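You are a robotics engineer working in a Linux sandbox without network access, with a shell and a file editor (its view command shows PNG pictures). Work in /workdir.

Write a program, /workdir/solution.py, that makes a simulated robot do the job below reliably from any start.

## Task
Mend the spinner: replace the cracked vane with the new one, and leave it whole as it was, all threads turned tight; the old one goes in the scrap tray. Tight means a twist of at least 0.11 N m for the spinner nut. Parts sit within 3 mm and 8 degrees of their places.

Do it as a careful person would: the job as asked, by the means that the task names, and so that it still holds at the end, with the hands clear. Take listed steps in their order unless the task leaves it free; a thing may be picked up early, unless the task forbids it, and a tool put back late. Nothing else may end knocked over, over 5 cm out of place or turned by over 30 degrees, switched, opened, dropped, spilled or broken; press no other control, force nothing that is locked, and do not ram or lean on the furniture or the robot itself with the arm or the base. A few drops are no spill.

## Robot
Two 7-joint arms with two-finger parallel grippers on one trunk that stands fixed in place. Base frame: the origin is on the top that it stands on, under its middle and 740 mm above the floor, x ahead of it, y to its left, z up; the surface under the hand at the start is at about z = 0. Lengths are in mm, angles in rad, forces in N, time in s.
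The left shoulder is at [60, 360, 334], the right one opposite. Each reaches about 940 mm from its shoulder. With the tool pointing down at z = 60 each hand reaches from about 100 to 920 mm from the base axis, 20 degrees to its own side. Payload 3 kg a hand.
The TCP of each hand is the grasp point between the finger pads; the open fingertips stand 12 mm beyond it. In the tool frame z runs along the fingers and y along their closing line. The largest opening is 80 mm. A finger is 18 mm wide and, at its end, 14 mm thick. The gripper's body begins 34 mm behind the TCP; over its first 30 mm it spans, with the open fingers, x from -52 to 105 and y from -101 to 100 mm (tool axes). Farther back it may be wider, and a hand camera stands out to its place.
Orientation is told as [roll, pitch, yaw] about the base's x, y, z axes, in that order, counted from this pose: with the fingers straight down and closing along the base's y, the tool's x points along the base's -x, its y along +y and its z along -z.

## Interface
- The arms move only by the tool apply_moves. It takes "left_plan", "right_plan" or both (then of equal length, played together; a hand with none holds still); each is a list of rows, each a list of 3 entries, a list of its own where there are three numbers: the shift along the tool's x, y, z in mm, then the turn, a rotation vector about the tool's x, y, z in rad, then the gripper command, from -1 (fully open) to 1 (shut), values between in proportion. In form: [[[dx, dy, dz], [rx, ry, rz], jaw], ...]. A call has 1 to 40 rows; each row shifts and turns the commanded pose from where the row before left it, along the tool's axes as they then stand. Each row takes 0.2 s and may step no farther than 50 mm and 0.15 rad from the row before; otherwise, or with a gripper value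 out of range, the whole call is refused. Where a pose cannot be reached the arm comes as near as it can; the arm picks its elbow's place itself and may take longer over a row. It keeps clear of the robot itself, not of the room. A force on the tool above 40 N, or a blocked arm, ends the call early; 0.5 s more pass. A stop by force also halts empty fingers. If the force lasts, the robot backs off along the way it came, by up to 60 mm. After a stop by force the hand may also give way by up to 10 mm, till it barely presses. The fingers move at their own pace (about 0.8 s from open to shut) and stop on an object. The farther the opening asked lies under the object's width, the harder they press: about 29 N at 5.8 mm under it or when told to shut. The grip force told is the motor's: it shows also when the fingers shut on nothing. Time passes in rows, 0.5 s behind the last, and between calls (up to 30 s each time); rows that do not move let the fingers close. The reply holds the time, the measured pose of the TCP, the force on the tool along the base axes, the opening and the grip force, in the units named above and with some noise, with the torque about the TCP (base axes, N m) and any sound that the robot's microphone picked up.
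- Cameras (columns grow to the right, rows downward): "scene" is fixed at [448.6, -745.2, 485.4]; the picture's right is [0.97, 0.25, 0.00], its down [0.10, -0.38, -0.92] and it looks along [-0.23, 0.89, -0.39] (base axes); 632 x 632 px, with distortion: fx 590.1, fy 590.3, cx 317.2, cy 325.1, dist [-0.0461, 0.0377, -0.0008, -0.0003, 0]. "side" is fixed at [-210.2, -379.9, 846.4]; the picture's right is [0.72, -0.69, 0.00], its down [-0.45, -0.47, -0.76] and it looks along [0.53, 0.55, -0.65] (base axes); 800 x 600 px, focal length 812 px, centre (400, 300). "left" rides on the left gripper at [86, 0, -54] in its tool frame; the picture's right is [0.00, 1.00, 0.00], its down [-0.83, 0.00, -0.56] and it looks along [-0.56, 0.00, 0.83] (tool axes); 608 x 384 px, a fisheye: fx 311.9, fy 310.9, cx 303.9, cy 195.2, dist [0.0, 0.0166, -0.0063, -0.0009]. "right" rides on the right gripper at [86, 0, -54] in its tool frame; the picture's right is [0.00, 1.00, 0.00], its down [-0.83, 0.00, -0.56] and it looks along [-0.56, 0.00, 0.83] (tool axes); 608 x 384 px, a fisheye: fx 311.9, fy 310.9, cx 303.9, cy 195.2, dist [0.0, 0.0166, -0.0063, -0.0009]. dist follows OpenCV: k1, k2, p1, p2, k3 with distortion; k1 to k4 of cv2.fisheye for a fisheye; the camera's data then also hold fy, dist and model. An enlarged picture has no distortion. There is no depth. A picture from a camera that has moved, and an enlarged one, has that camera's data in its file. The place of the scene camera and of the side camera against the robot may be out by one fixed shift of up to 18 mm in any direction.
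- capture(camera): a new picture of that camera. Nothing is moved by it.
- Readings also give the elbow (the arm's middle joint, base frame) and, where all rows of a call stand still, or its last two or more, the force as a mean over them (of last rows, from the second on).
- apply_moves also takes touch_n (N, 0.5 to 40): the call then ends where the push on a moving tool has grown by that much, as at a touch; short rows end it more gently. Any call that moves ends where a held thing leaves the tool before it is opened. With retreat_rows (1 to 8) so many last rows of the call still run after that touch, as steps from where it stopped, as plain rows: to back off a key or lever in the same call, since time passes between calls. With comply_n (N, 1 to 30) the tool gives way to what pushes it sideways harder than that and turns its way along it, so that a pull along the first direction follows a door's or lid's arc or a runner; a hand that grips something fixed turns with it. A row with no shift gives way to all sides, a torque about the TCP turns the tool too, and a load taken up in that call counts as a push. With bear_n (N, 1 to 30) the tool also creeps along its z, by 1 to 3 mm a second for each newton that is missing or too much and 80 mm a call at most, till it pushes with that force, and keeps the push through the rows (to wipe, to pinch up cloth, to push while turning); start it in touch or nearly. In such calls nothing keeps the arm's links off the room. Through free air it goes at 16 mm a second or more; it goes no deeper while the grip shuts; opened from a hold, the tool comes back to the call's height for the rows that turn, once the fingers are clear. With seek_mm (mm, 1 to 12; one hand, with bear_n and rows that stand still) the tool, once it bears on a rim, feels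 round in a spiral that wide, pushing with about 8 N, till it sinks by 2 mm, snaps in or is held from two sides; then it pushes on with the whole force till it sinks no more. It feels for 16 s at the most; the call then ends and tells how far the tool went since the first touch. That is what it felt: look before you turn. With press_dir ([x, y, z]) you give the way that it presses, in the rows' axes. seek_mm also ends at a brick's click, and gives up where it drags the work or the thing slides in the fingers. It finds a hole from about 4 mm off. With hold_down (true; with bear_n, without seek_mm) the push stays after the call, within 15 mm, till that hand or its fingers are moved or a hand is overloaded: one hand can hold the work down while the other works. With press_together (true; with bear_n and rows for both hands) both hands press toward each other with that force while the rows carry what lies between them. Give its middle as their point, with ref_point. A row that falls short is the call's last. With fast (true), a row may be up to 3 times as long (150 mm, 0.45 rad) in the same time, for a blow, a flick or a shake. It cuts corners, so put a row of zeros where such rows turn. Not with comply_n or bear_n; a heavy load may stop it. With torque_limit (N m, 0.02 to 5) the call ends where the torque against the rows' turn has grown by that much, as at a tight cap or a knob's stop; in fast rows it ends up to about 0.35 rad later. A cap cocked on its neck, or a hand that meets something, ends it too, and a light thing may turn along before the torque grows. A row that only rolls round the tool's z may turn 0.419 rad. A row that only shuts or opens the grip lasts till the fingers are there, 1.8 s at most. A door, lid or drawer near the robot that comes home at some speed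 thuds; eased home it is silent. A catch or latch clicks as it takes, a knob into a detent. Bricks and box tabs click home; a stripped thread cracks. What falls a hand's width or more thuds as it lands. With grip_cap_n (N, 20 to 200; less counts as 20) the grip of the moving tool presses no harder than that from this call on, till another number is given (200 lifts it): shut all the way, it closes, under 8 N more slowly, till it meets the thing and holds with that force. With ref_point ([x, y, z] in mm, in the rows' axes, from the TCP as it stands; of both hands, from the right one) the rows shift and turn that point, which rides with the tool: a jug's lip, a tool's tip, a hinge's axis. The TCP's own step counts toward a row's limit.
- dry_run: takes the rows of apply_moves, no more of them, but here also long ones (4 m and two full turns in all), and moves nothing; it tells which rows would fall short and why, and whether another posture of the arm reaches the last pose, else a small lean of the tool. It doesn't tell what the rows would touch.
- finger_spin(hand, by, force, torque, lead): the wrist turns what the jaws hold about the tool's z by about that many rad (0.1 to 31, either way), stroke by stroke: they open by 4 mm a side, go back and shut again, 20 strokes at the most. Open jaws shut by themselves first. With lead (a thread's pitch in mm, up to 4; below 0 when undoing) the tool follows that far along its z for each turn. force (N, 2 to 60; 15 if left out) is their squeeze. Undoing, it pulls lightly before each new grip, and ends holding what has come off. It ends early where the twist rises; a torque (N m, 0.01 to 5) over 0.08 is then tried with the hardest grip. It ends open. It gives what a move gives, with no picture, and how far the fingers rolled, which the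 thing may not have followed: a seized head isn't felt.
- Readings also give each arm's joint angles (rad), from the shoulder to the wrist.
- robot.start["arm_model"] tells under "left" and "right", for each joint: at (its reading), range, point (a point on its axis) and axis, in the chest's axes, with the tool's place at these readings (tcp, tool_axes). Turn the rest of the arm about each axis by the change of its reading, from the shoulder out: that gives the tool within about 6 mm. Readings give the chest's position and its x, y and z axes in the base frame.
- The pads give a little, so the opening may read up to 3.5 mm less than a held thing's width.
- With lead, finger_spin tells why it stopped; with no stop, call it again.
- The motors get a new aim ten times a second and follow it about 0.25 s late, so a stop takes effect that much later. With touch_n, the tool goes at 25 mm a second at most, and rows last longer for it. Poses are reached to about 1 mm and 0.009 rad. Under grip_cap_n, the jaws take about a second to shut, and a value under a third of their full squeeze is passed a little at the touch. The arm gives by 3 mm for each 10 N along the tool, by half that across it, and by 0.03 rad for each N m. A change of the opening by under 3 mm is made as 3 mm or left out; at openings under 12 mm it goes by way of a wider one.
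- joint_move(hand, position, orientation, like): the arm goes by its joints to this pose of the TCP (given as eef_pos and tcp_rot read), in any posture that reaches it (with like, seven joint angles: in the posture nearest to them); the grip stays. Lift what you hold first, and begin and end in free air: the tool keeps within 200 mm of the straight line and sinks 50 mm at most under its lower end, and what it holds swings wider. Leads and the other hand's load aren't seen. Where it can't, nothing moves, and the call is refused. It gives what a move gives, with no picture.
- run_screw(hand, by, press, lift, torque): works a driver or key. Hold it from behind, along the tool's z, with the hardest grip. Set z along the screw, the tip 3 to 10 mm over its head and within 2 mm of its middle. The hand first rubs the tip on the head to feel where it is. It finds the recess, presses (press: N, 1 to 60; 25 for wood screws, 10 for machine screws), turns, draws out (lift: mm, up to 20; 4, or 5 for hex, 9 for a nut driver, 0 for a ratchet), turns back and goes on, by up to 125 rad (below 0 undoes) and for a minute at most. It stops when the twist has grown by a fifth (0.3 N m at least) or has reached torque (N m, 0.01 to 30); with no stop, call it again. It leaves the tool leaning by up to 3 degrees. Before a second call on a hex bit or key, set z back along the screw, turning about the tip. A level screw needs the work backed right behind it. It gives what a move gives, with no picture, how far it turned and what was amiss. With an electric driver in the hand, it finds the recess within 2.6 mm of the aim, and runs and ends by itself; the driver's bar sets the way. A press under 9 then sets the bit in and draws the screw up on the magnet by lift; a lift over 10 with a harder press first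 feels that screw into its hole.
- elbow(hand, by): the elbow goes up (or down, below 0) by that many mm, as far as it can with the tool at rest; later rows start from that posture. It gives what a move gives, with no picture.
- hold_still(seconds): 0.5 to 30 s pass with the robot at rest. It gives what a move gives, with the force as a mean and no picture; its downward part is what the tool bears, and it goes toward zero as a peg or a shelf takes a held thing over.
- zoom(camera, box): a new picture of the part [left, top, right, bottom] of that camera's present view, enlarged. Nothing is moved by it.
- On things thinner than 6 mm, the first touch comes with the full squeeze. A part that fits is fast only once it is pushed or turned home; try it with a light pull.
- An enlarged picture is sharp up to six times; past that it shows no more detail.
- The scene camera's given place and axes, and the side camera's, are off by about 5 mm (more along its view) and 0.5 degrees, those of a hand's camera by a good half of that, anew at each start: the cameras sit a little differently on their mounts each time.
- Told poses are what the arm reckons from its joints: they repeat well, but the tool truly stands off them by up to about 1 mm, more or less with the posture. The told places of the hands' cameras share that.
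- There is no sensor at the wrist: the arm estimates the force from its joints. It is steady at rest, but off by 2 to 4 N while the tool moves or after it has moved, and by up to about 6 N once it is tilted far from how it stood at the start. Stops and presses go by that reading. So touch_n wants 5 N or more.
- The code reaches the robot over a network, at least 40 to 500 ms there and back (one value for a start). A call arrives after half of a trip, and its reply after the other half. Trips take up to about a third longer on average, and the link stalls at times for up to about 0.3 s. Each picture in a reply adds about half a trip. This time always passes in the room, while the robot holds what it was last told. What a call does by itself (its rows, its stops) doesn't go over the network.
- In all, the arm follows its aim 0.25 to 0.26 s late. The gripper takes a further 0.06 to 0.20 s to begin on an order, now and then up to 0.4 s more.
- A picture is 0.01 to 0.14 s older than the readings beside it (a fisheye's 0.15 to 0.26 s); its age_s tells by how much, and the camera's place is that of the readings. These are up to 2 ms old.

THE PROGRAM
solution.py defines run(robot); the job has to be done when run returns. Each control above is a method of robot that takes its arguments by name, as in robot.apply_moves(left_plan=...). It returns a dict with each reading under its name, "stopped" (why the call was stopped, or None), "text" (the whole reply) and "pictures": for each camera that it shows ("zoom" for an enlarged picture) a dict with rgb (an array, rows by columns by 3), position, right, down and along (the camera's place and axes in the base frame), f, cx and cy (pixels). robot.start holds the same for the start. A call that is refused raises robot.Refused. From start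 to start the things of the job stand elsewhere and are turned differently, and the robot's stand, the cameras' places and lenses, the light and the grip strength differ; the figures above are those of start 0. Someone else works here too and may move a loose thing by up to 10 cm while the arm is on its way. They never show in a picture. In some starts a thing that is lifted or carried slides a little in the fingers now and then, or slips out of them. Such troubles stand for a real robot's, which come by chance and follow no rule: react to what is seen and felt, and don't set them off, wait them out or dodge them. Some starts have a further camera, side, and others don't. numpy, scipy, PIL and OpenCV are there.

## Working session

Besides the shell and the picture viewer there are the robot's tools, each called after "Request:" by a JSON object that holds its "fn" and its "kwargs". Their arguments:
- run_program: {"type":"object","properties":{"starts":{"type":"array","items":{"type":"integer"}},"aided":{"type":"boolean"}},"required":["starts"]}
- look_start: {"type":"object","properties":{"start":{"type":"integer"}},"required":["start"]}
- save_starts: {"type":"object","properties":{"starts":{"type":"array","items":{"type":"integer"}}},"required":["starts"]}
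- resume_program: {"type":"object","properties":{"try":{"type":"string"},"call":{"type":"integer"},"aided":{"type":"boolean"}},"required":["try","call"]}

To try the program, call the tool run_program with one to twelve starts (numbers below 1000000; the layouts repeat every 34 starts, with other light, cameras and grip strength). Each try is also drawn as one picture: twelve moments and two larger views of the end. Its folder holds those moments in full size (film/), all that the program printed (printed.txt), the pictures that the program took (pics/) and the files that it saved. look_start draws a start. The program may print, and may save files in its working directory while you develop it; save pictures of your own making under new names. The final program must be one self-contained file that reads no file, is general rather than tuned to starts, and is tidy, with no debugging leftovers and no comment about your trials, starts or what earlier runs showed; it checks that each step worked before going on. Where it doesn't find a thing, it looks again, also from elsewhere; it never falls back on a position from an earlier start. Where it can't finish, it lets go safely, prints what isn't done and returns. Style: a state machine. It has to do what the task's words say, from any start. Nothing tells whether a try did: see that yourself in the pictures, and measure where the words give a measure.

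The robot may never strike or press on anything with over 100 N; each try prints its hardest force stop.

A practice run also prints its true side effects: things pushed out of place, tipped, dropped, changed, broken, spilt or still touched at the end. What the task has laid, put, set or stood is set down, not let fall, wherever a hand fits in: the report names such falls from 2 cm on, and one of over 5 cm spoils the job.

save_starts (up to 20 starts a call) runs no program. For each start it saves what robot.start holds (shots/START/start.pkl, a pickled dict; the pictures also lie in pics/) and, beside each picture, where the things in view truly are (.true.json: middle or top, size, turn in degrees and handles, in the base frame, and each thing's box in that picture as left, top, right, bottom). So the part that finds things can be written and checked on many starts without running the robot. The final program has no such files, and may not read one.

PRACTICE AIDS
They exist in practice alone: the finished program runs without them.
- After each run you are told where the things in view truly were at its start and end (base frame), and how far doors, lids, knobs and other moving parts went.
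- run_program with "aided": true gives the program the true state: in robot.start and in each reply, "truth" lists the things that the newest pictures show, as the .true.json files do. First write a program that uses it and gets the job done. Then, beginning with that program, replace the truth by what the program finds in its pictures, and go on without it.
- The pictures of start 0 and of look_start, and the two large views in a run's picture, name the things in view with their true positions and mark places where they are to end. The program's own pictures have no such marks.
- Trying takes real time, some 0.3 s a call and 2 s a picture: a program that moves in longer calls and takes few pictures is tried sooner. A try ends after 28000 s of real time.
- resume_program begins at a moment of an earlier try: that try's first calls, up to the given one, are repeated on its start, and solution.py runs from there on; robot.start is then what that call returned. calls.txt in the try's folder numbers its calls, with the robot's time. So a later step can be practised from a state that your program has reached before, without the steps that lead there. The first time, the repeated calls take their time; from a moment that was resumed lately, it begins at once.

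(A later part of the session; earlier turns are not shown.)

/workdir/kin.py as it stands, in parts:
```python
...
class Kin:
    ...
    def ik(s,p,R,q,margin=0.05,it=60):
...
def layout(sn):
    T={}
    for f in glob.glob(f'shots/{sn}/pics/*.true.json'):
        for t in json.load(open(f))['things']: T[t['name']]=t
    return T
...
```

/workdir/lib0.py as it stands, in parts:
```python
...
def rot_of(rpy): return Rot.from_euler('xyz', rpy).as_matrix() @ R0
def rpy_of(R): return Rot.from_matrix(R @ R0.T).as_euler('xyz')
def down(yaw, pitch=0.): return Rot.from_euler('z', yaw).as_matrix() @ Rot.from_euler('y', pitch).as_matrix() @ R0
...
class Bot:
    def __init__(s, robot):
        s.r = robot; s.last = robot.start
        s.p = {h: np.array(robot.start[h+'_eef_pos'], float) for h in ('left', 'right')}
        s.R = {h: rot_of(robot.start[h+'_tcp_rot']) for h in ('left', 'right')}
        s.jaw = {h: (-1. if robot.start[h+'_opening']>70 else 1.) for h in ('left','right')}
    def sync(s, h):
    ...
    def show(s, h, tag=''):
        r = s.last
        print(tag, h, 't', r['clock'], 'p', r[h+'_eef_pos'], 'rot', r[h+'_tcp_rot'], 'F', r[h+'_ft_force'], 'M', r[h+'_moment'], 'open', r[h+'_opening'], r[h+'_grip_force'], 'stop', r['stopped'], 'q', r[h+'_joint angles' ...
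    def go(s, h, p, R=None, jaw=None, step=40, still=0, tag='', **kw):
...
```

View /workdir/my/s1.png

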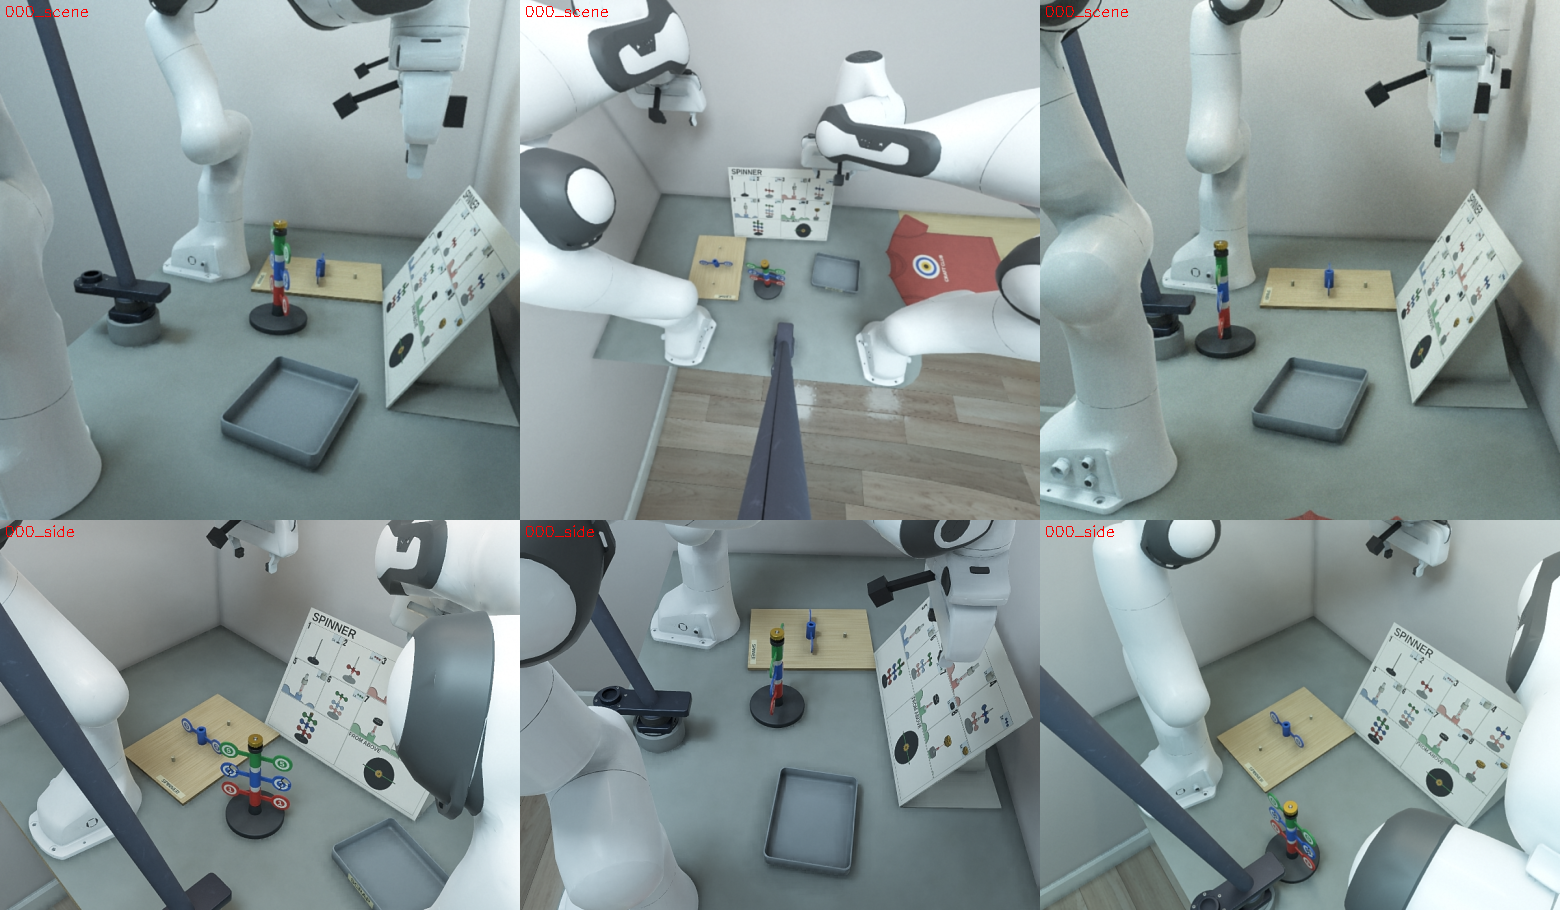

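```bash
cd /workdir && cat > t3.py <<'E'
from kin import *
d=pickle.load(open('shots/0/start.pkl','rb'))
K={h:Kin(d['arm_model'][h]) for h in ('left','right')}
print(np.round(K['left'].lo,2),np.round(K['left'].hi,2))
def track(h,way):
    k=K[h]; q=k.q0.copy(); p=k.tcp.copy(); a=np.zeros(2); worst=9; 
    for P,A in way:
        P=np.array(P,float);A=np.array(A,float)
        n=int(max(1,np.linalg.norm(P-p)/40,np.abs(A-a).max()/.15))
        for i in range(1,n+1):
            pp=p+(P-p)*i/n; aa=a+(A-a)*i/n
            q,ok=k.ik(pp,down(*aa),q,it=15)
        p,a=P,A
    m=np.minimum(q-k.lo,k.hi-q)
    return ok,m.min(),m.argmin(),q
r=np.radians
def row(h,xy,z,tilt,azs):
    out=''
    for az in azs:
        ok,m,j,q=track(h,[([*xy,300],[r(az),r(tilt)]),([*xy,z],[r(az),r(tilt)])])
        out+= f' {m:.1f}j{j+1}' if ok else '   -- '
    print(h[0],f'{str(xy):12s}{z:4d}',out)
azs=range(-150,91,15); print(' '*18,''.join(f'{a:6d}' for a in azs))
for xy in [(126,124),(126,0),(240,60),(353,124),(353,0)]:
    for z in (136,300): row('left',xy,z,45,azs)
for xy in [(170,360),(200,360),(240,360),(240,450),(240,270),(320,360),(320,280),(400,360),(400,450),(320,520),(200,520)]:
    row('left',xy,26,45,azs)
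azs=range(-90,151,15); print(' '*18,''.join(f'{a:6d}' for a in azs))
for xy in [(126,124),(126,0),(240,60),(353,124),(353,0)]:
    row('right',xy,136,45,azs)
for xy in [(300,-150),(300,-235),(350,-200)]:
    row('right',xy,45,45,azs)
for xy in [(170,-100),(200,-120),(200,-200),(350,-330),(450,-330),(400,-60)]:
    row('right',xy,14,0,azs)
E
python3 t3.py
```

```text
[-2.86 -1.73 -2.86  0.1  -2.86 -0.58 -3.65] [2.86 1.73 2.86 3.04 2.86 3.12 2.08]
                     -150  -135  -120  -105   -90   -75   -60   -45   -30   -15     0    15    30    45    60    75    90
l (126, 124)   136  0.1j4 0.2j4 0.3j4 0.3j4 0.4j4 0.4j4 0.4j4 0.3j4 0.3j4 0.2j4 0.1j4 0.1j4   --  0.1j6 0.1j4   --    -- 
l (126, 124)   300  0.2j4 0.3j4 0.4j4 0.4j4 0.5j4 0.5j4 0.5j4 0.5j4 0.4j4 0.4j4 0.3j4 0.2j4 0.1j4   --    --    --    -- 
l (126, 0)     136  0.5j4 0.6j4 0.7j4 0.7j4 0.8j4 0.8j4 0.7j4 0.7j4 0.6j4 0.5j4 0.4j4 0.4j4 0.3j4 0.2j4 0.1j4 0.2j4 0.2j4
l (126, 0)     300  0.6j4 0.7j4 0.8j4 0.8j4 0.9j4 0.9j4 0.9j4 0.8j4 0.7j4 0.6j4 0.5j4 0.4j4 0.3j4 0.2j4 0.1j4   --    -- 
l (240, 60)    136  0.3j4 0.4j4 0.5j4 0.6j4 0.7j4 0.7j4 0.7j4 0.7j4 0.7j4 0.6j4 0.5j4 0.4j4 0.3j4 0.3j4 0.2j4 0.1j4 0.2j4
l (240, 60)    300  0.4j4 0.5j4 0.6j4 0.7j4 0.8j4 0.8j4 0.8j4 0.8j4 0.8j4 0.7j4 0.6j4 0.5j4 0.4j4 0.3j4 0.2j4 0.1j4 0.1j6
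l (353, 124)   136  0.3j4 0.4j4 0.5j4 0.6j4 0.7j4 0.7j4 0.8j4 0.8j4 0.8j4 0.8j4 0.7j4 0.6j4 0.5j4 0.4j4 0.4j4 0.3j4 0.2j4
l (353, 124)   300  0.3j4 0.4j4 0.5j4 0.6j4 0.7j4 0.8j4 0.9j4 0.9j4 0.9j4 0.9j4 0.8j4 0.7j4 0.6j4 0.5j4 0.4j4 0.3j4 0.2j4
l (353, 0)     136  0.6j4 0.7j4 0.8j4 1.0j4 1.0j4 1.1j4 1.2j4 1.2j4 1.1j4 1.0j4 1.0j4 0.8j4 0.7j4 0.6j4 0.5j4 0.5j4 0.5j4
l (353, 0)     300  0.6j4 0.8j4 0.9j4 1.0j4 1.1j4 1.2j4 1.2j6 1.3j6 1.2j4 1.2j4 1.0j4 0.9j4 0.8j4 0.7j4 0.6j4 0.5j4 0.4j4
l (170, 360)    26    --    --  0.2j4   --    --    --  0.0j4 0.1j2 0.1j4 0.1j4 0.2j4 0.2j4 0.1j2 0.1j2 0.0j4   --    -- 
l (200, 360)    26    --    --  0.2j4   --    --  0.0j4 0.1j2 0.2j4 0.2j4 0.2j4 0.2j4 0.2j4 0.2j4 0.2j4 0.1j2 0.0j4   -- 
l (240, 360)    26    --    --  0.2j4 0.2j6 0.1j4 0.2j4 0.1j4 0.2j4 0.2j4 0.2j4 0.2j4 0.2j4 0.2j4 0.2j4 0.2j4 0.2j4 0.1j4
l (240, 450)    26    --    --    --    --  0.1j5 0.1j5 0.1j4 0.1j4 0.2j4 0.2j4 0.3j4 0.3j4 0.3j4 0.3j4 0.3j4 0.2j4 0.2j4
l (240, 270)    26  0.3j4   --  0.1j4 0.2j4 0.2j4 0.2j4 0.3j4 0.3j4 0.3j4 0.3j4 0.3j4 0.2j4 0.2j4 0.1j4 0.1j4 0.0j3   -- 
l (320, 360)    26    --  0.2j4 0.3j4 0.2j4 0.2j4 0.3j4 0.3j4 0.4j4 0.4j4 0.4j4 0.5j4 0.4j4 0.4j4 0.4j4 0.3j4 0.3j4 0.2j4
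l (320, 280)    26  0.3j4 0.3j4 0.2j1 0.3j4 0.3j4 0.4j4 0.4j4 0.5j4 0.5j4 0.5j4 0.5j4 0.5j4 0.4j4 0.4j4 0.3j4 0.2j4 0.2j4
l (400, 360)    26  0.3j4 0.3j4 0.3j4 0.4j4 0.4j4 0.5j4 0.6j4 0.6j4 0.7j4 0.7j4 0.7j4 0.7j4 0.7j4 0.6j4 0.6j4 0.5j4 0.4j4
l (400, 450)    26  0.1j5 0.2j4 0.4j4 0.3j4 0.4j4 0.4j4 0.5j4 0.6j4 0.7j4 0.7j4 0.7j4 0.8j4 0.8j4 0.7j4 0.7j4 0.6j4 0.5j4
l (320, 520)    26    --    --  0.1j4 0.2j4 0.3j4 0.3j4 0.3j4 0.4j4 0.4j4 0.5j4 0.5j4 0.6j4 0.6j4 0.6j4 0.6j4 0.5j4 0.5j4
l (200, 520)    26    --    --    --    --    --  0.2j4 0.0j3 0.1j4 0.2j4 0.2j4 0.2j4 0.3j4 0.3j4 0.3j4 0.3j4 0.3j4 0.3j4
                      -90   -75   -60   -45   -30   -15     0    15    30    45    60    75    90   105   120   135   150
r (126, 124)   136  0.1j3 0.5j5 0.5j4 0.5j4 0.6j4 0.7j4 0.8j4 0.9j4 1.0j4 1.1j4 1.1j2 1.1j2 1.1j2 1.1j2 1.2j2 1.1j4 0.9j4
r (126, 0)     136  0.2j5 0.2j4 0.2j4 0.2j4 0.3j4 0.4j4 0.4j4 0.5j4 0.6j4 0.7j4 0.7j4 0.8j4 0.8j4 0.7j4 0.7j4 0.6j4 0.5j4
r (240, 60)    136  0.5j4 0.4j4 0.5j4 0.5j4 0.6j4 0.7j4 0.8j4 0.9j4 1.0j4 1.1j4 1.1j4 1.1j4 1.1j4 1.0j4 0.9j4 0.8j4 0.7j4
r (353, 124)   136  0.8j4 0.8j4 0.8j4 0.9j4 1.0j4 1.2j4 1.1j2 1.0j2 1.0j2 0.9j2 0.9j2 0.9j2 1.0j2 1.0j2 1.1j2 1.2j4 1.0j4
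r (353, 0)     136  0.5j4 0.5j4 0.5j4 0.6j4 0.7j4 0.9j4 1.0j4 1.0j4 1.1j4 1.2j4 1.2j4 1.1j4 1.0j4 0.9j4 0.8j4 0.7j4 0.6j4
r (300, -150)   45  0.2j4 0.2j4 0.3j4 0.4j4 0.4j4 0.5j4 0.6j4 0.6j4 0.6j4 0.6j4 0.6j4 0.6j4 0.5j4 0.5j4 0.4j4 0.3j4 0.3j4
r (300, -235)   45  0.1j4 0.2j4 0.2j4 0.3j4 0.4j4 0.4j4 0.4j4 0.5j4 0.5j4 0.5j4 0.4j4 0.4j4 0.3j4 0.3j4 0.2j4 0.1j4 0.3j4
r (350, -200)   45  0.3j4 0.3j4 0.4j4 0.5j4 0.5j4 0.6j4 0.6j4 0.7j4 0.7j4 0.7j4 0.6j4 0.6j4 0.5j4 0.4j4 0.4j4 0.3j4 0.3j4
r (170, -100)   14  0.2j4 0.2j4 0.2j4 0.2j4 0.2j4 0.2j4 0.2j4 0.2j4 0.2j4 0.2j4 0.2j4 0.2j4 0.2j4 0.2j4 0.2j4 0.2j4 0.2j4
r (200, -120)   14  0.1j2 0.2j4 0.1j2 0.1j2 0.1j2 0.1j2 0.1j2 0.1j2 0.1j4 0.2j4 0.2j4 0.2j4 0.2j4 0.2j4 0.2j4 0.2j4 0.2j4
r (200, -200)   14  0.0j4 0.0j4 0.1j4 0.0j4 0.0j4 0.0j4 0.1j4 0.1j4 0.1j4 0.1j4 0.1j4 0.1j4 0.2j5 0.1j4 0.1j4 0.1j4 0.2j4
r (350, -330)   14  0.2j4 0.1j4   --    --  0.2j4 0.2j4 0.2j4 0.2j4 0.2j4 0.2j4 0.2j4 0.2j4 0.2j4 0.2j4 0.2j4 0.2j4 0.2j4
r (450, -330)   14  0.3j4 0.3j4 0.3j4 0.3j4 0.3j4 0.4j4 0.4j4 0.4j4 0.4j4 0.4j4 0.4j4 0.4j4 0.4j4 0.4j4 0.4j4 0.4j4 0.4j4
r (400, -60)    14  0.3j3 0.1j7 0.1j7 0.4j7 0.5j4 0.5j4 0.5j4 0.5j4 0.5j4 0.5j4 0.5j4 0.5j4 0.5j4 0.5j4 0.5j4 0.5j4 0.5j4
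```

```bash
mkdir -p /workdir/src && cd /workdir && cat > src/motion.py <<'E'
import cv2
import numpy as np
from scipy.spatial.transform import Rotation

UP = np.array([0.0, 0.0, 1.0])
rad = np.radians


def wrap(angle, period=2 * np.pi):
    return (angle + period / 2) % period - period / 2


def heading(yaw):
    return np.array([np.cos(yaw), np.sin(yaw), 0.0])


def tool_axes(yaw, tilt, roll=0.0):
    """Axes of a tool that points down but for a lean of `tilt` toward `yaw`."""
    return Rotation.from_euler("xyz", [roll, tilt, yaw]).as_matrix() @ np.diag([-1.0, 1.0, -1.0])


def project(pic, points):
    """Pixel positions of base-frame points in a fisheye or an enlarged picture."""
    rel = np.asarray(points, float) - pic["position"]
    x, y, z = rel @ pic["right"], rel @ pic["down"], rel @ pic["along"]
    if pic.get("model") == "fisheye":
        r = np.hypot(x, y) + 1e-9
        angle = np.arctan2(r, z)
        scale = angle * np.polyval([*pic["dist"][::-1], 1.0], angle ** 2) / r
    else:
        scale = 1 / np.maximum(z, 1e-3)
    return np.stack([pic["cx"] + pic["f"] * x * scale, pic["cy"] + pic.get("fy", pic["f"]) * y * scale], -1)


class Arm:
    """One arm: keeps track of its commanded pose and turns poses into rows."""

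    def __init__(self, robot, name):
        self.robot, self.name = robot, name
        self.side = 1 if name == "left" else -1
        self.shoulder = np.array([60.0, 360.0 * self.side, 334.0])
        self.reply = robot.start
        self.jaw = -1.0
        self.yaw = 0.0
        self.adopt()

    def read(self, key):
        return np.array(self.reply[f"{self.name}_{key}"], float)

    def measured(self):
        roll, tilt, yaw = self.read("tcp_rot")
        return self.read("eef_pos"), tool_axes(yaw, tilt, roll)

    def adopt(self):
        """Take the measured pose as the commanded one, as the robot does after a stop."""
        self.place, self.axes = self.measured()
        _, self.tilt, yaw = self.read("tcp_rot")
        guess = self.bearing(self.place) + self.side * self.read("joint angles")[6]
        self.yaw = guess + wrap(yaw - guess)

    def bearing(self, place):
        return np.arctan2(place[1] - self.shoulder[1], place[0] - self.shoulder[0])

    def row(self, shift=(0, 0, 0), turn=(0, 0, 0)):
        """One row, rounded as the robot rounds it, and booked."""
        shift, turn = np.round(shift, 1), np.round(turn, 3)
        self.place = self.place + self.axes @ shift
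        self.axes = self.axes @ Rotation.from_rotvec(turn).as_matrix()
        return [shift.tolist(), turn.tolist(), self.jaw]

    def rows_to(self, place, yaw=None, tilt=None, step=40.0):
        start = np.r_[self.place, self.yaw, self.tilt]
        end = np.r_[place, self.yaw if yaw is None else yaw, self.tilt if tilt is None else tilt]
        gap = end - start
        count = int(np.ceil(max(np.linalg.norm(gap[:3]) / step, np.linalg.norm(gap[3:]) / 0.125, 1)))
        rows = []
        for pose in np.linspace(start, end, count + 1)[1:]:
            turn = Rotation.from_matrix(self.axes.T @ tool_axes(*pose[3:])).as_rotvec()
            turn *= min(1.0, 0.145 / (np.linalg.norm(turn) + 1e-9))
            rows.append(self.row(self.axes.T @ (pose[:3] - self.place), turn))
        self.yaw, self.tilt = end[3:]
        return rows

    def rows_turning(self, angle, lead=0.0, step=0.418):
        """Rows that turn the upright tool about the vertical and follow a thread of that lead."""
        count = int(np.ceil(abs(angle) / step))
        heights = self.place[2] + np.linspace(0, lead * angle / (2 * np.pi), count + 1)[1:]
        self.yaw += round(angle / count, 3) * count
        return [self.row((0, 0, self.place[2] - z), (0, 0, -angle / count)) for z in heights]

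    def rows_gripping(self, opening):
        self.jaw = float(np.clip(1 - opening / 40, -1, 1))
        return [self.row()]

    def play(self, rows, free=True, **options):
        """Run rows; tells why they were stopped, if they were."""
        for first in range(0, len(rows), 40):
            self.reply = self.robot.apply_moves(**{self.name + "_plan": rows[first:first + 40]}, **options)
            if self.reply["stopped"]:
                self.adopt()
                return self.reply["stopped"]
        if free:
            place, axes = self.measured()
            error = Rotation.from_matrix(self.axes.T @ axes).as_rotvec()
            if np.linalg.norm(place - self.place) < 3 and np.linalg.norm(error) < 0.02:
                self.place = (self.place + place) / 2
                self.axes = self.axes @ Rotation.from_rotvec(error / 2).as_matrix()
        return None

    def go(self, place, yaw=None, tilt=None, step=40.0, **options):
        return self.play(self.rows_to(place, yaw, tilt, step), **options)

    def rows_over(self, place, yaw, tilt, height):
        """Rows that rise to a safe height, cross over and sink to the place."""
        rows = []
        if self.place[2] < height - 1:
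            rows += self.rows_to([*self.place[:2], height])
        rows += self.rows_to([*place[:2], max(height, place[2])], yaw, tilt)
        if place[2] < height - 1:
            rows += self.rows_to(place)
        return rows
E
cat > src/collect.py <<'E'
import pickle, re
LOG = open('log.txt', 'w', buffering=1)
def log(*a): print(*a, file=LOG)
PARTS = dict(nut=(26, 14, 0, 13.4, 'spinner nut'), washer=(27.5, 9, 0, 13.4, 'thrust washer'), green=(21, 40, 45, 41, 'green vane'),
             spacer=(17.5, 14, 45, 16.5, 'vane spacer'), cracked=(21, 40, 45, 41, 'cracked vane'), new=(21, 40, 45, 41, 'new vane'))
SEAT = dict(nut=201, washer=190, green=150, spacer=136, cracked=96, new=96)
class Quit(Exception): pass
class Spy:
    def __init__(s, robot):
        s.robot, s.start, s.Refused = robot, robot.start, robot.Refused; s.T = {}; s.upd(robot.start); s.tag = ''; s.n = 0
    def upd(s, r):
        out = []
        for t in r.get('truth', []):
            n = t['name']
            if 'centre' not in t or 'yaw' not in t: continue
            if n == 'vane spacer' and abs(t['centre'][2] - 89) < 2.5: n = 'low spacer'
            o = s.T.get(n)
            if o is None or np.abs(np.array(t['centre']) - o['shown'][:3]).max() > 1.1 or abs(t['yaw'] - o['shown'][3]) > 1.1 or abs(t['tilt'] - o['shown'][4]) > 0.9:
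                t['shown'] = np.r_[t['centre'], t['yaw'], t['tilt']]; out.append(f"{n} {t['shown'].astype(int).tolist()}")
            else: t['shown'] = o['shown']
            s.T[n] = t
        return out
    def __getattr__(s, name):
        def call(**kw):
            r = getattr(s.robot, name)(**kw); s.n += 1
            moved = s.upd(r)
            h = 'left' if 'left_plan' in kw or kw.get('hand') == 'left' else 'right'
            if name == 'dry_run': log(f'#{s.n} dry', h, r['text'][:300].replace('\n', ' | '), {k: v for k, v in r.items() if k not in ('text', 'truth', 'pictures')})
            elif h + '_eef_pos' in r:
                extra = [l for l in r['text'].split('\n') if not l.startswith(('left', 'right', 'chest', 'clock', 'head'))]
                log(f"#{s.n} {r['clock']:.1f} {h[0]} {s.tag}", r[h+'_eef_pos'], r[h+'_tcp_rot'], 'F', r[h+'_ft_force'], 'M', r[h+'_moment'][2], 'o', r[h+'_opening'], r[h+'_grip_force'], 'q', np.round(r[h+'_joint angles'], 1).tolist(), extra or '')
            if moved: log('      >>', '; '.join(moved))
            return r
        return call
class Job:
    def __init__(s, robot):
        s.robot = Spy(robot); s.T = s.robot.T; s.n = 0
        s.L, s.R = Arm(s.robot, 'left'), Arm(s.robot, 'right')
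        s.mount = {}
        for a in (s.L, s.R):
            pic = robot.start['pictures'][a.name]; p, R = a.measured()
            s.mount[a.name] = dict(pic, position=R.T @ (pic['position'] - p), **{k: R.T @ pic[k] for k in ('right', 'down', 'along')})
    def tag(s, t): s.robot.tag = t
    def snap(s, arm, tag, P=None, half=30):
        p, R = arm.measured(); m = s.mount[arm.name]
        if P is None: r = s.robot.capture(camera=arm.name); pic = r['pictures'][arm.name]; box = None
        else:
            q = R.T @ (np.asarray(P) - p); u, v = project(m, q); h = max(50, m['f'] * np.arctan(half / np.linalg.norm(q - m['position'])))
            box = [int(max(0, u-h)), int(max(0, v-h)), int(min(608, u+h)), int(min(384, v+h))]
            r = s.robot.zoom(camera=arm.name, box=box); pic = r['pictures']['zoom']
        pickle.dump(dict(tag=tag, arm=arm.name, pic=pic, box=box, truth=dict(s.T), seen=[t['name'] for t in r.get('truth', [])], p=p, R=R, opening=arm.read('opening')), open(f'd{s.n:03d}_{tag}.pkl', 'wb')); s.n += 1
    def where(s, part):
        t = s.T[PARTS[part][4]]; c = np.array(t['centre']); c[2] -= PARTS[part][1]/2
        return c, rad(t['yaw'])
    def axis(s): return np.array([*s.T['spinner foot']['centre'][:2], 0.])
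    def tcp(s, part, c, az):
        w, h, tilt, gz, _ = PARTS[part]
        return c + gz*UP + heading(az) * (2 if tilt > 30 else 0), az, rad(tilt)
    def over(s, arm, p, az, tilt, z=290):
        s.tag('over'); st = arm.play(arm.rows_over(np.asarray(p, float), az, tilt, z))
        if st or np.linalg.norm(arm.read('eef_pos') - p) > 4: raise Quit(f'over failed {st}')
    def inhand(s, arm, part):
        c, _ = s.where(part); t = s.T[PARTS[part][4]]
        off = c - arm.read('eef_pos'); u = heading(arm.yaw); v = heading(arm.yaw + np.pi/2)
        log('      in hand', part, np.round([off @ u, off @ v, off[2]], 1), 'tilt', t['tilt'], 'relyaw', round(np.degrees(wrap(rad(t['yaw']) - arm.yaw, np.pi))))
        if np.linalg.norm(off + PARTS[part][3]*UP) > 25:
            s.snap(arm, 'lost_' + part); s.robot.hold_still(seconds=2); s.snap(arm, 'lost_' + part); s.robot.capture(camera='scene')
            return None
        return off
    def pick(s, arm, part, az, on_rod):
        w, h = PARTS[part][:2]; vane = h > 30
        arm.jaw = 1 - (w + 14)/40
        for _ in range(3):
            c, yaw = s.where(part); p, az, tilt = s.tcp(part, c, az)
            hover = p + 50*UP
            if on_rod: hover[2] = 250
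            s.over(arm, hover, az, tilt, 290 if np.linalg.norm((hover - arm.place)[:2]) > 20 else 0)
            s.snap(arm, 'full_' + part)
            s.snap(arm, 'hover_' + part, c + h*UP, 80 if vane else 30)
            if np.linalg.norm(s.where(part)[0] - c) < 3: break
        if s.T[PARTS[part][4]]['tilt'] > 10: raise Quit(part + ' lies')
        s.tag('down ' + part); arm.go(p, az, tilt, step=12, touch_n=12)
        s.snap(arm, 'at_' + part, c + h*UP, 25)
        s.tag('shut'); arm.play(arm.rows_gripping(0), free=False)
        if part == 'nut' and on_rod: s.unscrew(arm)
        top = 217 + 14 + PARTS[part][3] if on_rod else p[2] + 30
        s.tag('lift'); arm.go([*arm.place[:2], top], step=12, touch_n=15)
        s.snap(arm, 'held_' + part, arm.place + (h - PARTS[part][3])*UP, 80 if vane else 25)
        if s.inhand(arm, part) is None: raise Lost(part)
        return wrap(s.where(part)[1] - arm.yaw)
    def unscrew(s, arm):
        s.tag('break'); arm.play(arm.rows_turning(.24, 1, .03), free=False)
        s.tag('undo'); arm.play(arm.rows_turning(4.76, 1), free=False)
        for k in range(7):
            arm.play(arm.rows_gripping(35) + arm.rows_turning(-5) + arm.rows_gripping(0) + arm.rows_turning(5, 1), free=False)
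        s.snap(arm, 'undone', arm.place, 25)
        s.tag('pull'); arm.go(arm.place + 2*UP, free=False); s.inhand(arm, 'nut')
    def put(s, arm, part, c, az):
        p, az, tilt = s.tcp(part, c, az); h = PARTS[part][1]
        s.over(arm, p + 35*UP, az, tilt)
        s.snap(arm, 'full_carried_' + part)
        s.snap(arm, 'carried_' + part, arm.place + (h - PARTS[part][3])*UP, 80 if h > 30 else 25)
        off = s.inhand(arm, part)
        if off is None: raise Lost(part)
        s.tag('set'); arm.go(c - off - 1.0*UP, az, tilt, step=8, touch_n=10, free=False)
        s.tag('open'); arm.play(arm.rows_gripping(PARTS[part][0] + 14))
        s.tag('up'); arm.go(p + 50*UP, az, tilt, step=20)
        s.snap(arm, 'put_' + part, c + h*UP, 80 if h > 30 else 30)
    def fit(s, arm, part, az):
        h = PARTS[part][1]
        for _ in range(3):
            S = s.axis()
            p, az, tilt = s.tcp(part, S + 232*UP, az)
            s.over(arm, p + (30*heading(az) if tilt else 0), az, tilt, 290 if np.linalg.norm((p - arm.place)[:2]) > 50 else 0)
            s.snap(arm, 'full_beside_' + part)
            s.snap(arm, 'beside_' + part, S + 217*UP, 30)
            if np.linalg.norm(S - s.axis()) < 3: break
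        s.snap(arm, 'carried_' + part, arm.place + (h - PARTS[part][3])*UP, 80 if h > 30 else 25)
        off = s.inhand(arm, part)
        if off is None: raise Lost(part)
        s.tag('align'); arm.go(S + 222*UP - off, az, tilt, step=15)
        s.snap(arm, 'aligned_' + part, arm.place + (h - PARTS[part][3])*UP, 25)
        if part == 'nut':
            s.tag('on'); arm.go(S + 206.3*UP - off, az, tilt, step=4, touch_n=9, free=False)
            s.snap(arm, 'on_' + part, arm.place, 25)
            s.tag('do')
            for k in range(7):
                arm.play(arm.rows_turning(-5, 1) + arm.rows_gripping(35) + arm.rows_turning(5) + arm.rows_gripping(0), free=False)
            s.tag('do'); arm.play(arm.rows_turning(-2, 1), free=False)
            s.snap(arm, 'spun', arm.place, 25)
            s.tag('spin'); arm.reply = s.robot.finger_spin(hand='right', by=2.5, lead=1.0, force=20, torque=0.16); arm.adopt()
            s.snap(arm, 'spun', arm.place, 25)
            s.tag('shut'); arm.play(arm.rows_gripping(0), free=False)
            for k in range(8): s.tag('more'); arm.play(arm.rows_turning(-.03, 0, .03) + [arm.row()]*2, free=False)
            s.snap(arm, 'spun', arm.place, 25)
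        else:
            s.tag('on'); arm.go(S + (SEAT[part] - 1)*UP - off, az, tilt, step=12, touch_n=12, free=False)
            s.inhand(arm, part)
            s.snap(arm, 'on_' + part, S + (SEAT[part] + h)*UP, 25)
        s.tag('open'); arm.play(arm.rows_gripping(PARTS[part][0] + 14))
        s.tag('up'); arm.go([*arm.place[:2], 250], step=25)
        s.snap(arm, 'fitted_' + part, S + (SEAT[part] + h)*UP, 80 if h > 30 else 30)
    def rest(s, arm):
        s.tag('rest'); arm.play(arm.rows_over(np.array([400, 400*arm.side, 400.]), 0., rad(30), 300))
class Lost(Exception): pass
def retry(f):
    for k in range(3):
        try: return f(k == 0)
        except Lost as e: log('LOST', e)
    raise Quit('lost thrice')
def run(robot):
    try: job(robot)
    except Quit as e: log('QUIT', e); print('QUIT', e)
def job(robot):
    j = Job(robot); L, R = j.L, j.R
    for a in (L, R):
        j.snap(a, 'start')
        for y in (-44, 44): j.snap(a, 'pad', a.place + a.axes @ [0, y, 2], 10)
    j.rest(L)
    j.snap(L, 'survey')
    keep = (R.place, R.axes, R.yaw, R.tilt); j.robot.dry_run(right_plan=R.rows_to([330, 40, 400], 0, rad(34)) + R.rows_to([150, -300, 100], 0, 0)); R.place, R.axes, R.yaw, R.tilt = keep
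    j.over(R, [330, 40, 400], 0, rad(34), 380)
    j.snap(R, 'survey')
    j.robot.capture(camera='scene')
    def normal(arm, want):
        S = j.axis(); yv = rad(j.T['spinner foot']['yaw'])
        cands = arm.bearing(S) + arm.side * rad(np.arange(-30, 71, 5))
        return min(cands, key=lambda z: abs(wrap(z - yv - np.pi/2, np.pi)) + 0.4*abs(z - arm.bearing(S) - arm.side*0.3))
    def on_rod(part): return np.linalg.norm((j.where(part)[0] - j.axis())[:2]) < 4
    tr = np.array(j.T['scrap tray']['centre'])
    spots = dict(nut=np.array([tr[0] + 130, tr[1] - 135, 0]), washer=np.array([tr[0] + 50, tr[1] - 140, 0]))
    azs = dict(nut=0.0, washer=0.0)
    def move(arm, part, az, spot, az2):
        def f(first):
            j.pick(arm, part, az, on_rod(part) if first else False); j.put(arm, part, spot, az2)
        retry(f)
    move(R, 'nut', R.bearing(j.axis()) - 1.7, spots['nut'], azs['nut'])
    move(R, 'washer', R.bearing(j.axis()) - 1.0, spots['washer'], azs['washer'])
    j.rest(R)
    B = np.array(j.T['vane board']['centre']); B[2] = 9; bu = rad(j.T['vane board']['yaw']) + np.pi/2
    u, v = heading(bu), heading(bu + np.pi/2)
    spots.update(green=B + 115*u + 45*v, spacer=B + 40*u - 70*v); azs.update(green=bu + .25, spacer=bu + .15)
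    az = normal(L, 0); delta = wrap(az - rad(j.T['spinner foot']['yaw']) - np.pi/2, np.pi); log('left az', np.degrees(az), 'delta', np.degrees(delta))
    move(L, 'green', az, spots['green'], azs['green'])
    move(L, 'spacer', az, spots['spacer'], azs['spacer'])
    j.rest(L)
    def scrap(first):
        rel = j.pick(R, 'cracked', normal(R, 0), on_rod('cracked'))
        tr = np.array(j.T['scrap tray']['centre']); tr[2] = 4
        azt = rad(-30) + np.clip(wrap(rad(j.T['scrap tray']['yaw']) - rel - rad(-30), np.pi), -.6, .25)
        j.put(R, 'cracked', tr, azt)
    retry(scrap)
    j.rest(R)
    def refit(arm, part, az1, az):
        def f(first):
            rel = j.pick(arm, part, az1() if callable(az1) else az1, False)
            j.fit(arm, part, az + wrap(rad(j.T['red vane']['yaw']) - rel - az, np.pi) if part in ('new', 'green') else az)
        retry(f)
    refit(L, 'new', lambda: wrap(j.where('new')[1] + np.pi/2, np.pi) + max(delta, -.2), az)
    refit(L, 'spacer', azs['spacer'], az)
    refit(L, 'green', azs['green'], az)
    j.rest(L)
    refit(R, 'washer', 0., R.bearing(j.axis()) - 1.0)
    refit(R, 'nut', 0., R.bearing(j.axis()) + 3.3)
    j.over(R, [330, 40, 400], 0, rad(34), 300)
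    j.snap(R, 'final')
    print('done')
E
cat > mock.py <<'E'
"""kinematic stand-in for the robot, to catch slips in the logic"""
import sys, os, pickle, json, glob, numpy as np, copy
from scipy.spatial.transform import Rotation as Rot
sys.path.insert(0,'/workdir')
from lib0 import rot_of, rpy_of
from kin import layout, Kin
class Mock:
    class Refused(Exception): pass
    def __init__(s, sn):
        s.start=pickle.load(open(f'/workdir/shots/{sn}/start.pkl','rb')); s.t=0
        os.chdir('/workdir'); T=layout(sn); T0=layout(0); os.makedirs('/tmp/mock',exist_ok=True); os.chdir('/tmp/mock')
        for n in T0: T.setdefault(n,T0[n])
        s.T=T; s.start['truth']=s.truth()
        s.p={h:np.array(s.start[h+'_eef_pos'],float) for h in ('left','right')}; s.R={h:rot_of(s.start[h+'_tcp_rot']) for h in s.p}
        s.K={h:Kin(s.start['arm_model'][h]) for h in s.p}; s.q={h:s.K[h].q0 for h in s.p}
        s.o={h:80 for h in s.p}; s.held={h:None for h in s.p}
    def truth(s): return copy.deepcopy(list(s.T.values()))
    def reply(s):
        r=dict(clock=s.t,stopped=None,text='',truth=s.truth(),pictures={})
        for h in s.p: r.update({h+'_eef_pos':s.p[h].round(1).tolist(),h+'_tcp_rot':rpy_of(s.R[h]).round(3).tolist(),h+'_ft_force':[0,0,0],h+'_moment':[0,0,0],h+'_opening':s.o[h],h+'_grip_force':0,h+'_joint angles':s.q[h].tolist()})
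        return r
    def apply_moves(s,left_plan=None,right_plan=None,**kw):
        for h,plan in (('left',left_plan),('right',right_plan)):
            if plan is None: continue
            assert 1<=len(plan)<=40
            json.dumps(plan)
            for d,w,j in plan:
                assert np.linalg.norm(d)<=50 and (np.linalg.norm(w)<=.15 or (w[0]==w[1]==0 and abs(w[2])<=.419)) and -1<=j<=1,(d,w,j)
                y0=rpy_of(s.R[h])[2]; dp=s.R[h]@d; s.p[h]=s.p[h]+dp; s.R[h]=s.R[h]@Rot.from_rotvec(w).as_matrix(); s.t+=.2
                s.q[h],ok=s.K[h].ik(s.p[h],s.R[h],s.q[h],margin=.02,it=20)
                if not ok: print('unreachable',h,s.p[h].round(),rpy_of(s.R[h]).round(2),s.q[h].round(2))
                if s.held[h]:
                    t=s.T[s.held[h]]; t['centre']=(np.array(t['centre'])+dp).tolist(); t['yaw']+=np.degrees(rpy_of(s.R[h])[2]-y0)
                s.o[h]=40*(1-j)
                if j<.9: s.held[h]=None
                elif not s.held[h]:
                    c=[(np.linalg.norm(np.array(t['centre'])+[0,0,t['size'][2]/2]-s.p[h]),n) for n,t in s.T.items() if 'centre' in t and 'foot' not in n]
                    if min(c)[0]<9: s.held[h]=min(c)[1]
        s.t+=.5; return s.reply()
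    def capture(s,camera): return dict(pictures={camera:dict(rgb=np.zeros((2,2,3)))},truth=s.truth(),text='')
    def zoom(s,camera,box):
        assert box[0]<box[2] and box[1]<box[3],box
        return dict(pictures={'zoom':dict(rgb=np.zeros((2,2,3)))},truth=s.truth(),text='')
    def dry_run(s,**kw): return dict(text='')
    def hold_still(s,**kw): return s.reply()
    def finger_spin(s,**kw): return s.reply()
for sn in sys.argv[1:]:
    m=Mock(int(sn)); g={}; exec(open('/workdir/solution.py').read(),g); g['run'](m); print(sn,m.t)
E
cat src/motion.py src/collect.py > solution.py && python3 mock.py 0 1 12 17 19 20 2>&1 | tail -40
```

```text
done
0 273.6999999999947
done
1 284.69999999999413
done
12 283.4999999999942
unreachable right [353.  11. 290.] [ 0.    0.   -2.08] [ 2.84  0.42 -2.    2.36  0.45  1.01 -3.63]
done
17 276.49999999999454
done
19 274.69999999999465
done
20 274.0999999999947
```

```bash
cd /workdir && sed -i 's/R.bearing(j.axis()) + 3.3/R.bearing(j.axis()) + 3.2/' src/collect.py && cat src/motion.py src/collect.py > solution.py
```

```text
(no output)
```

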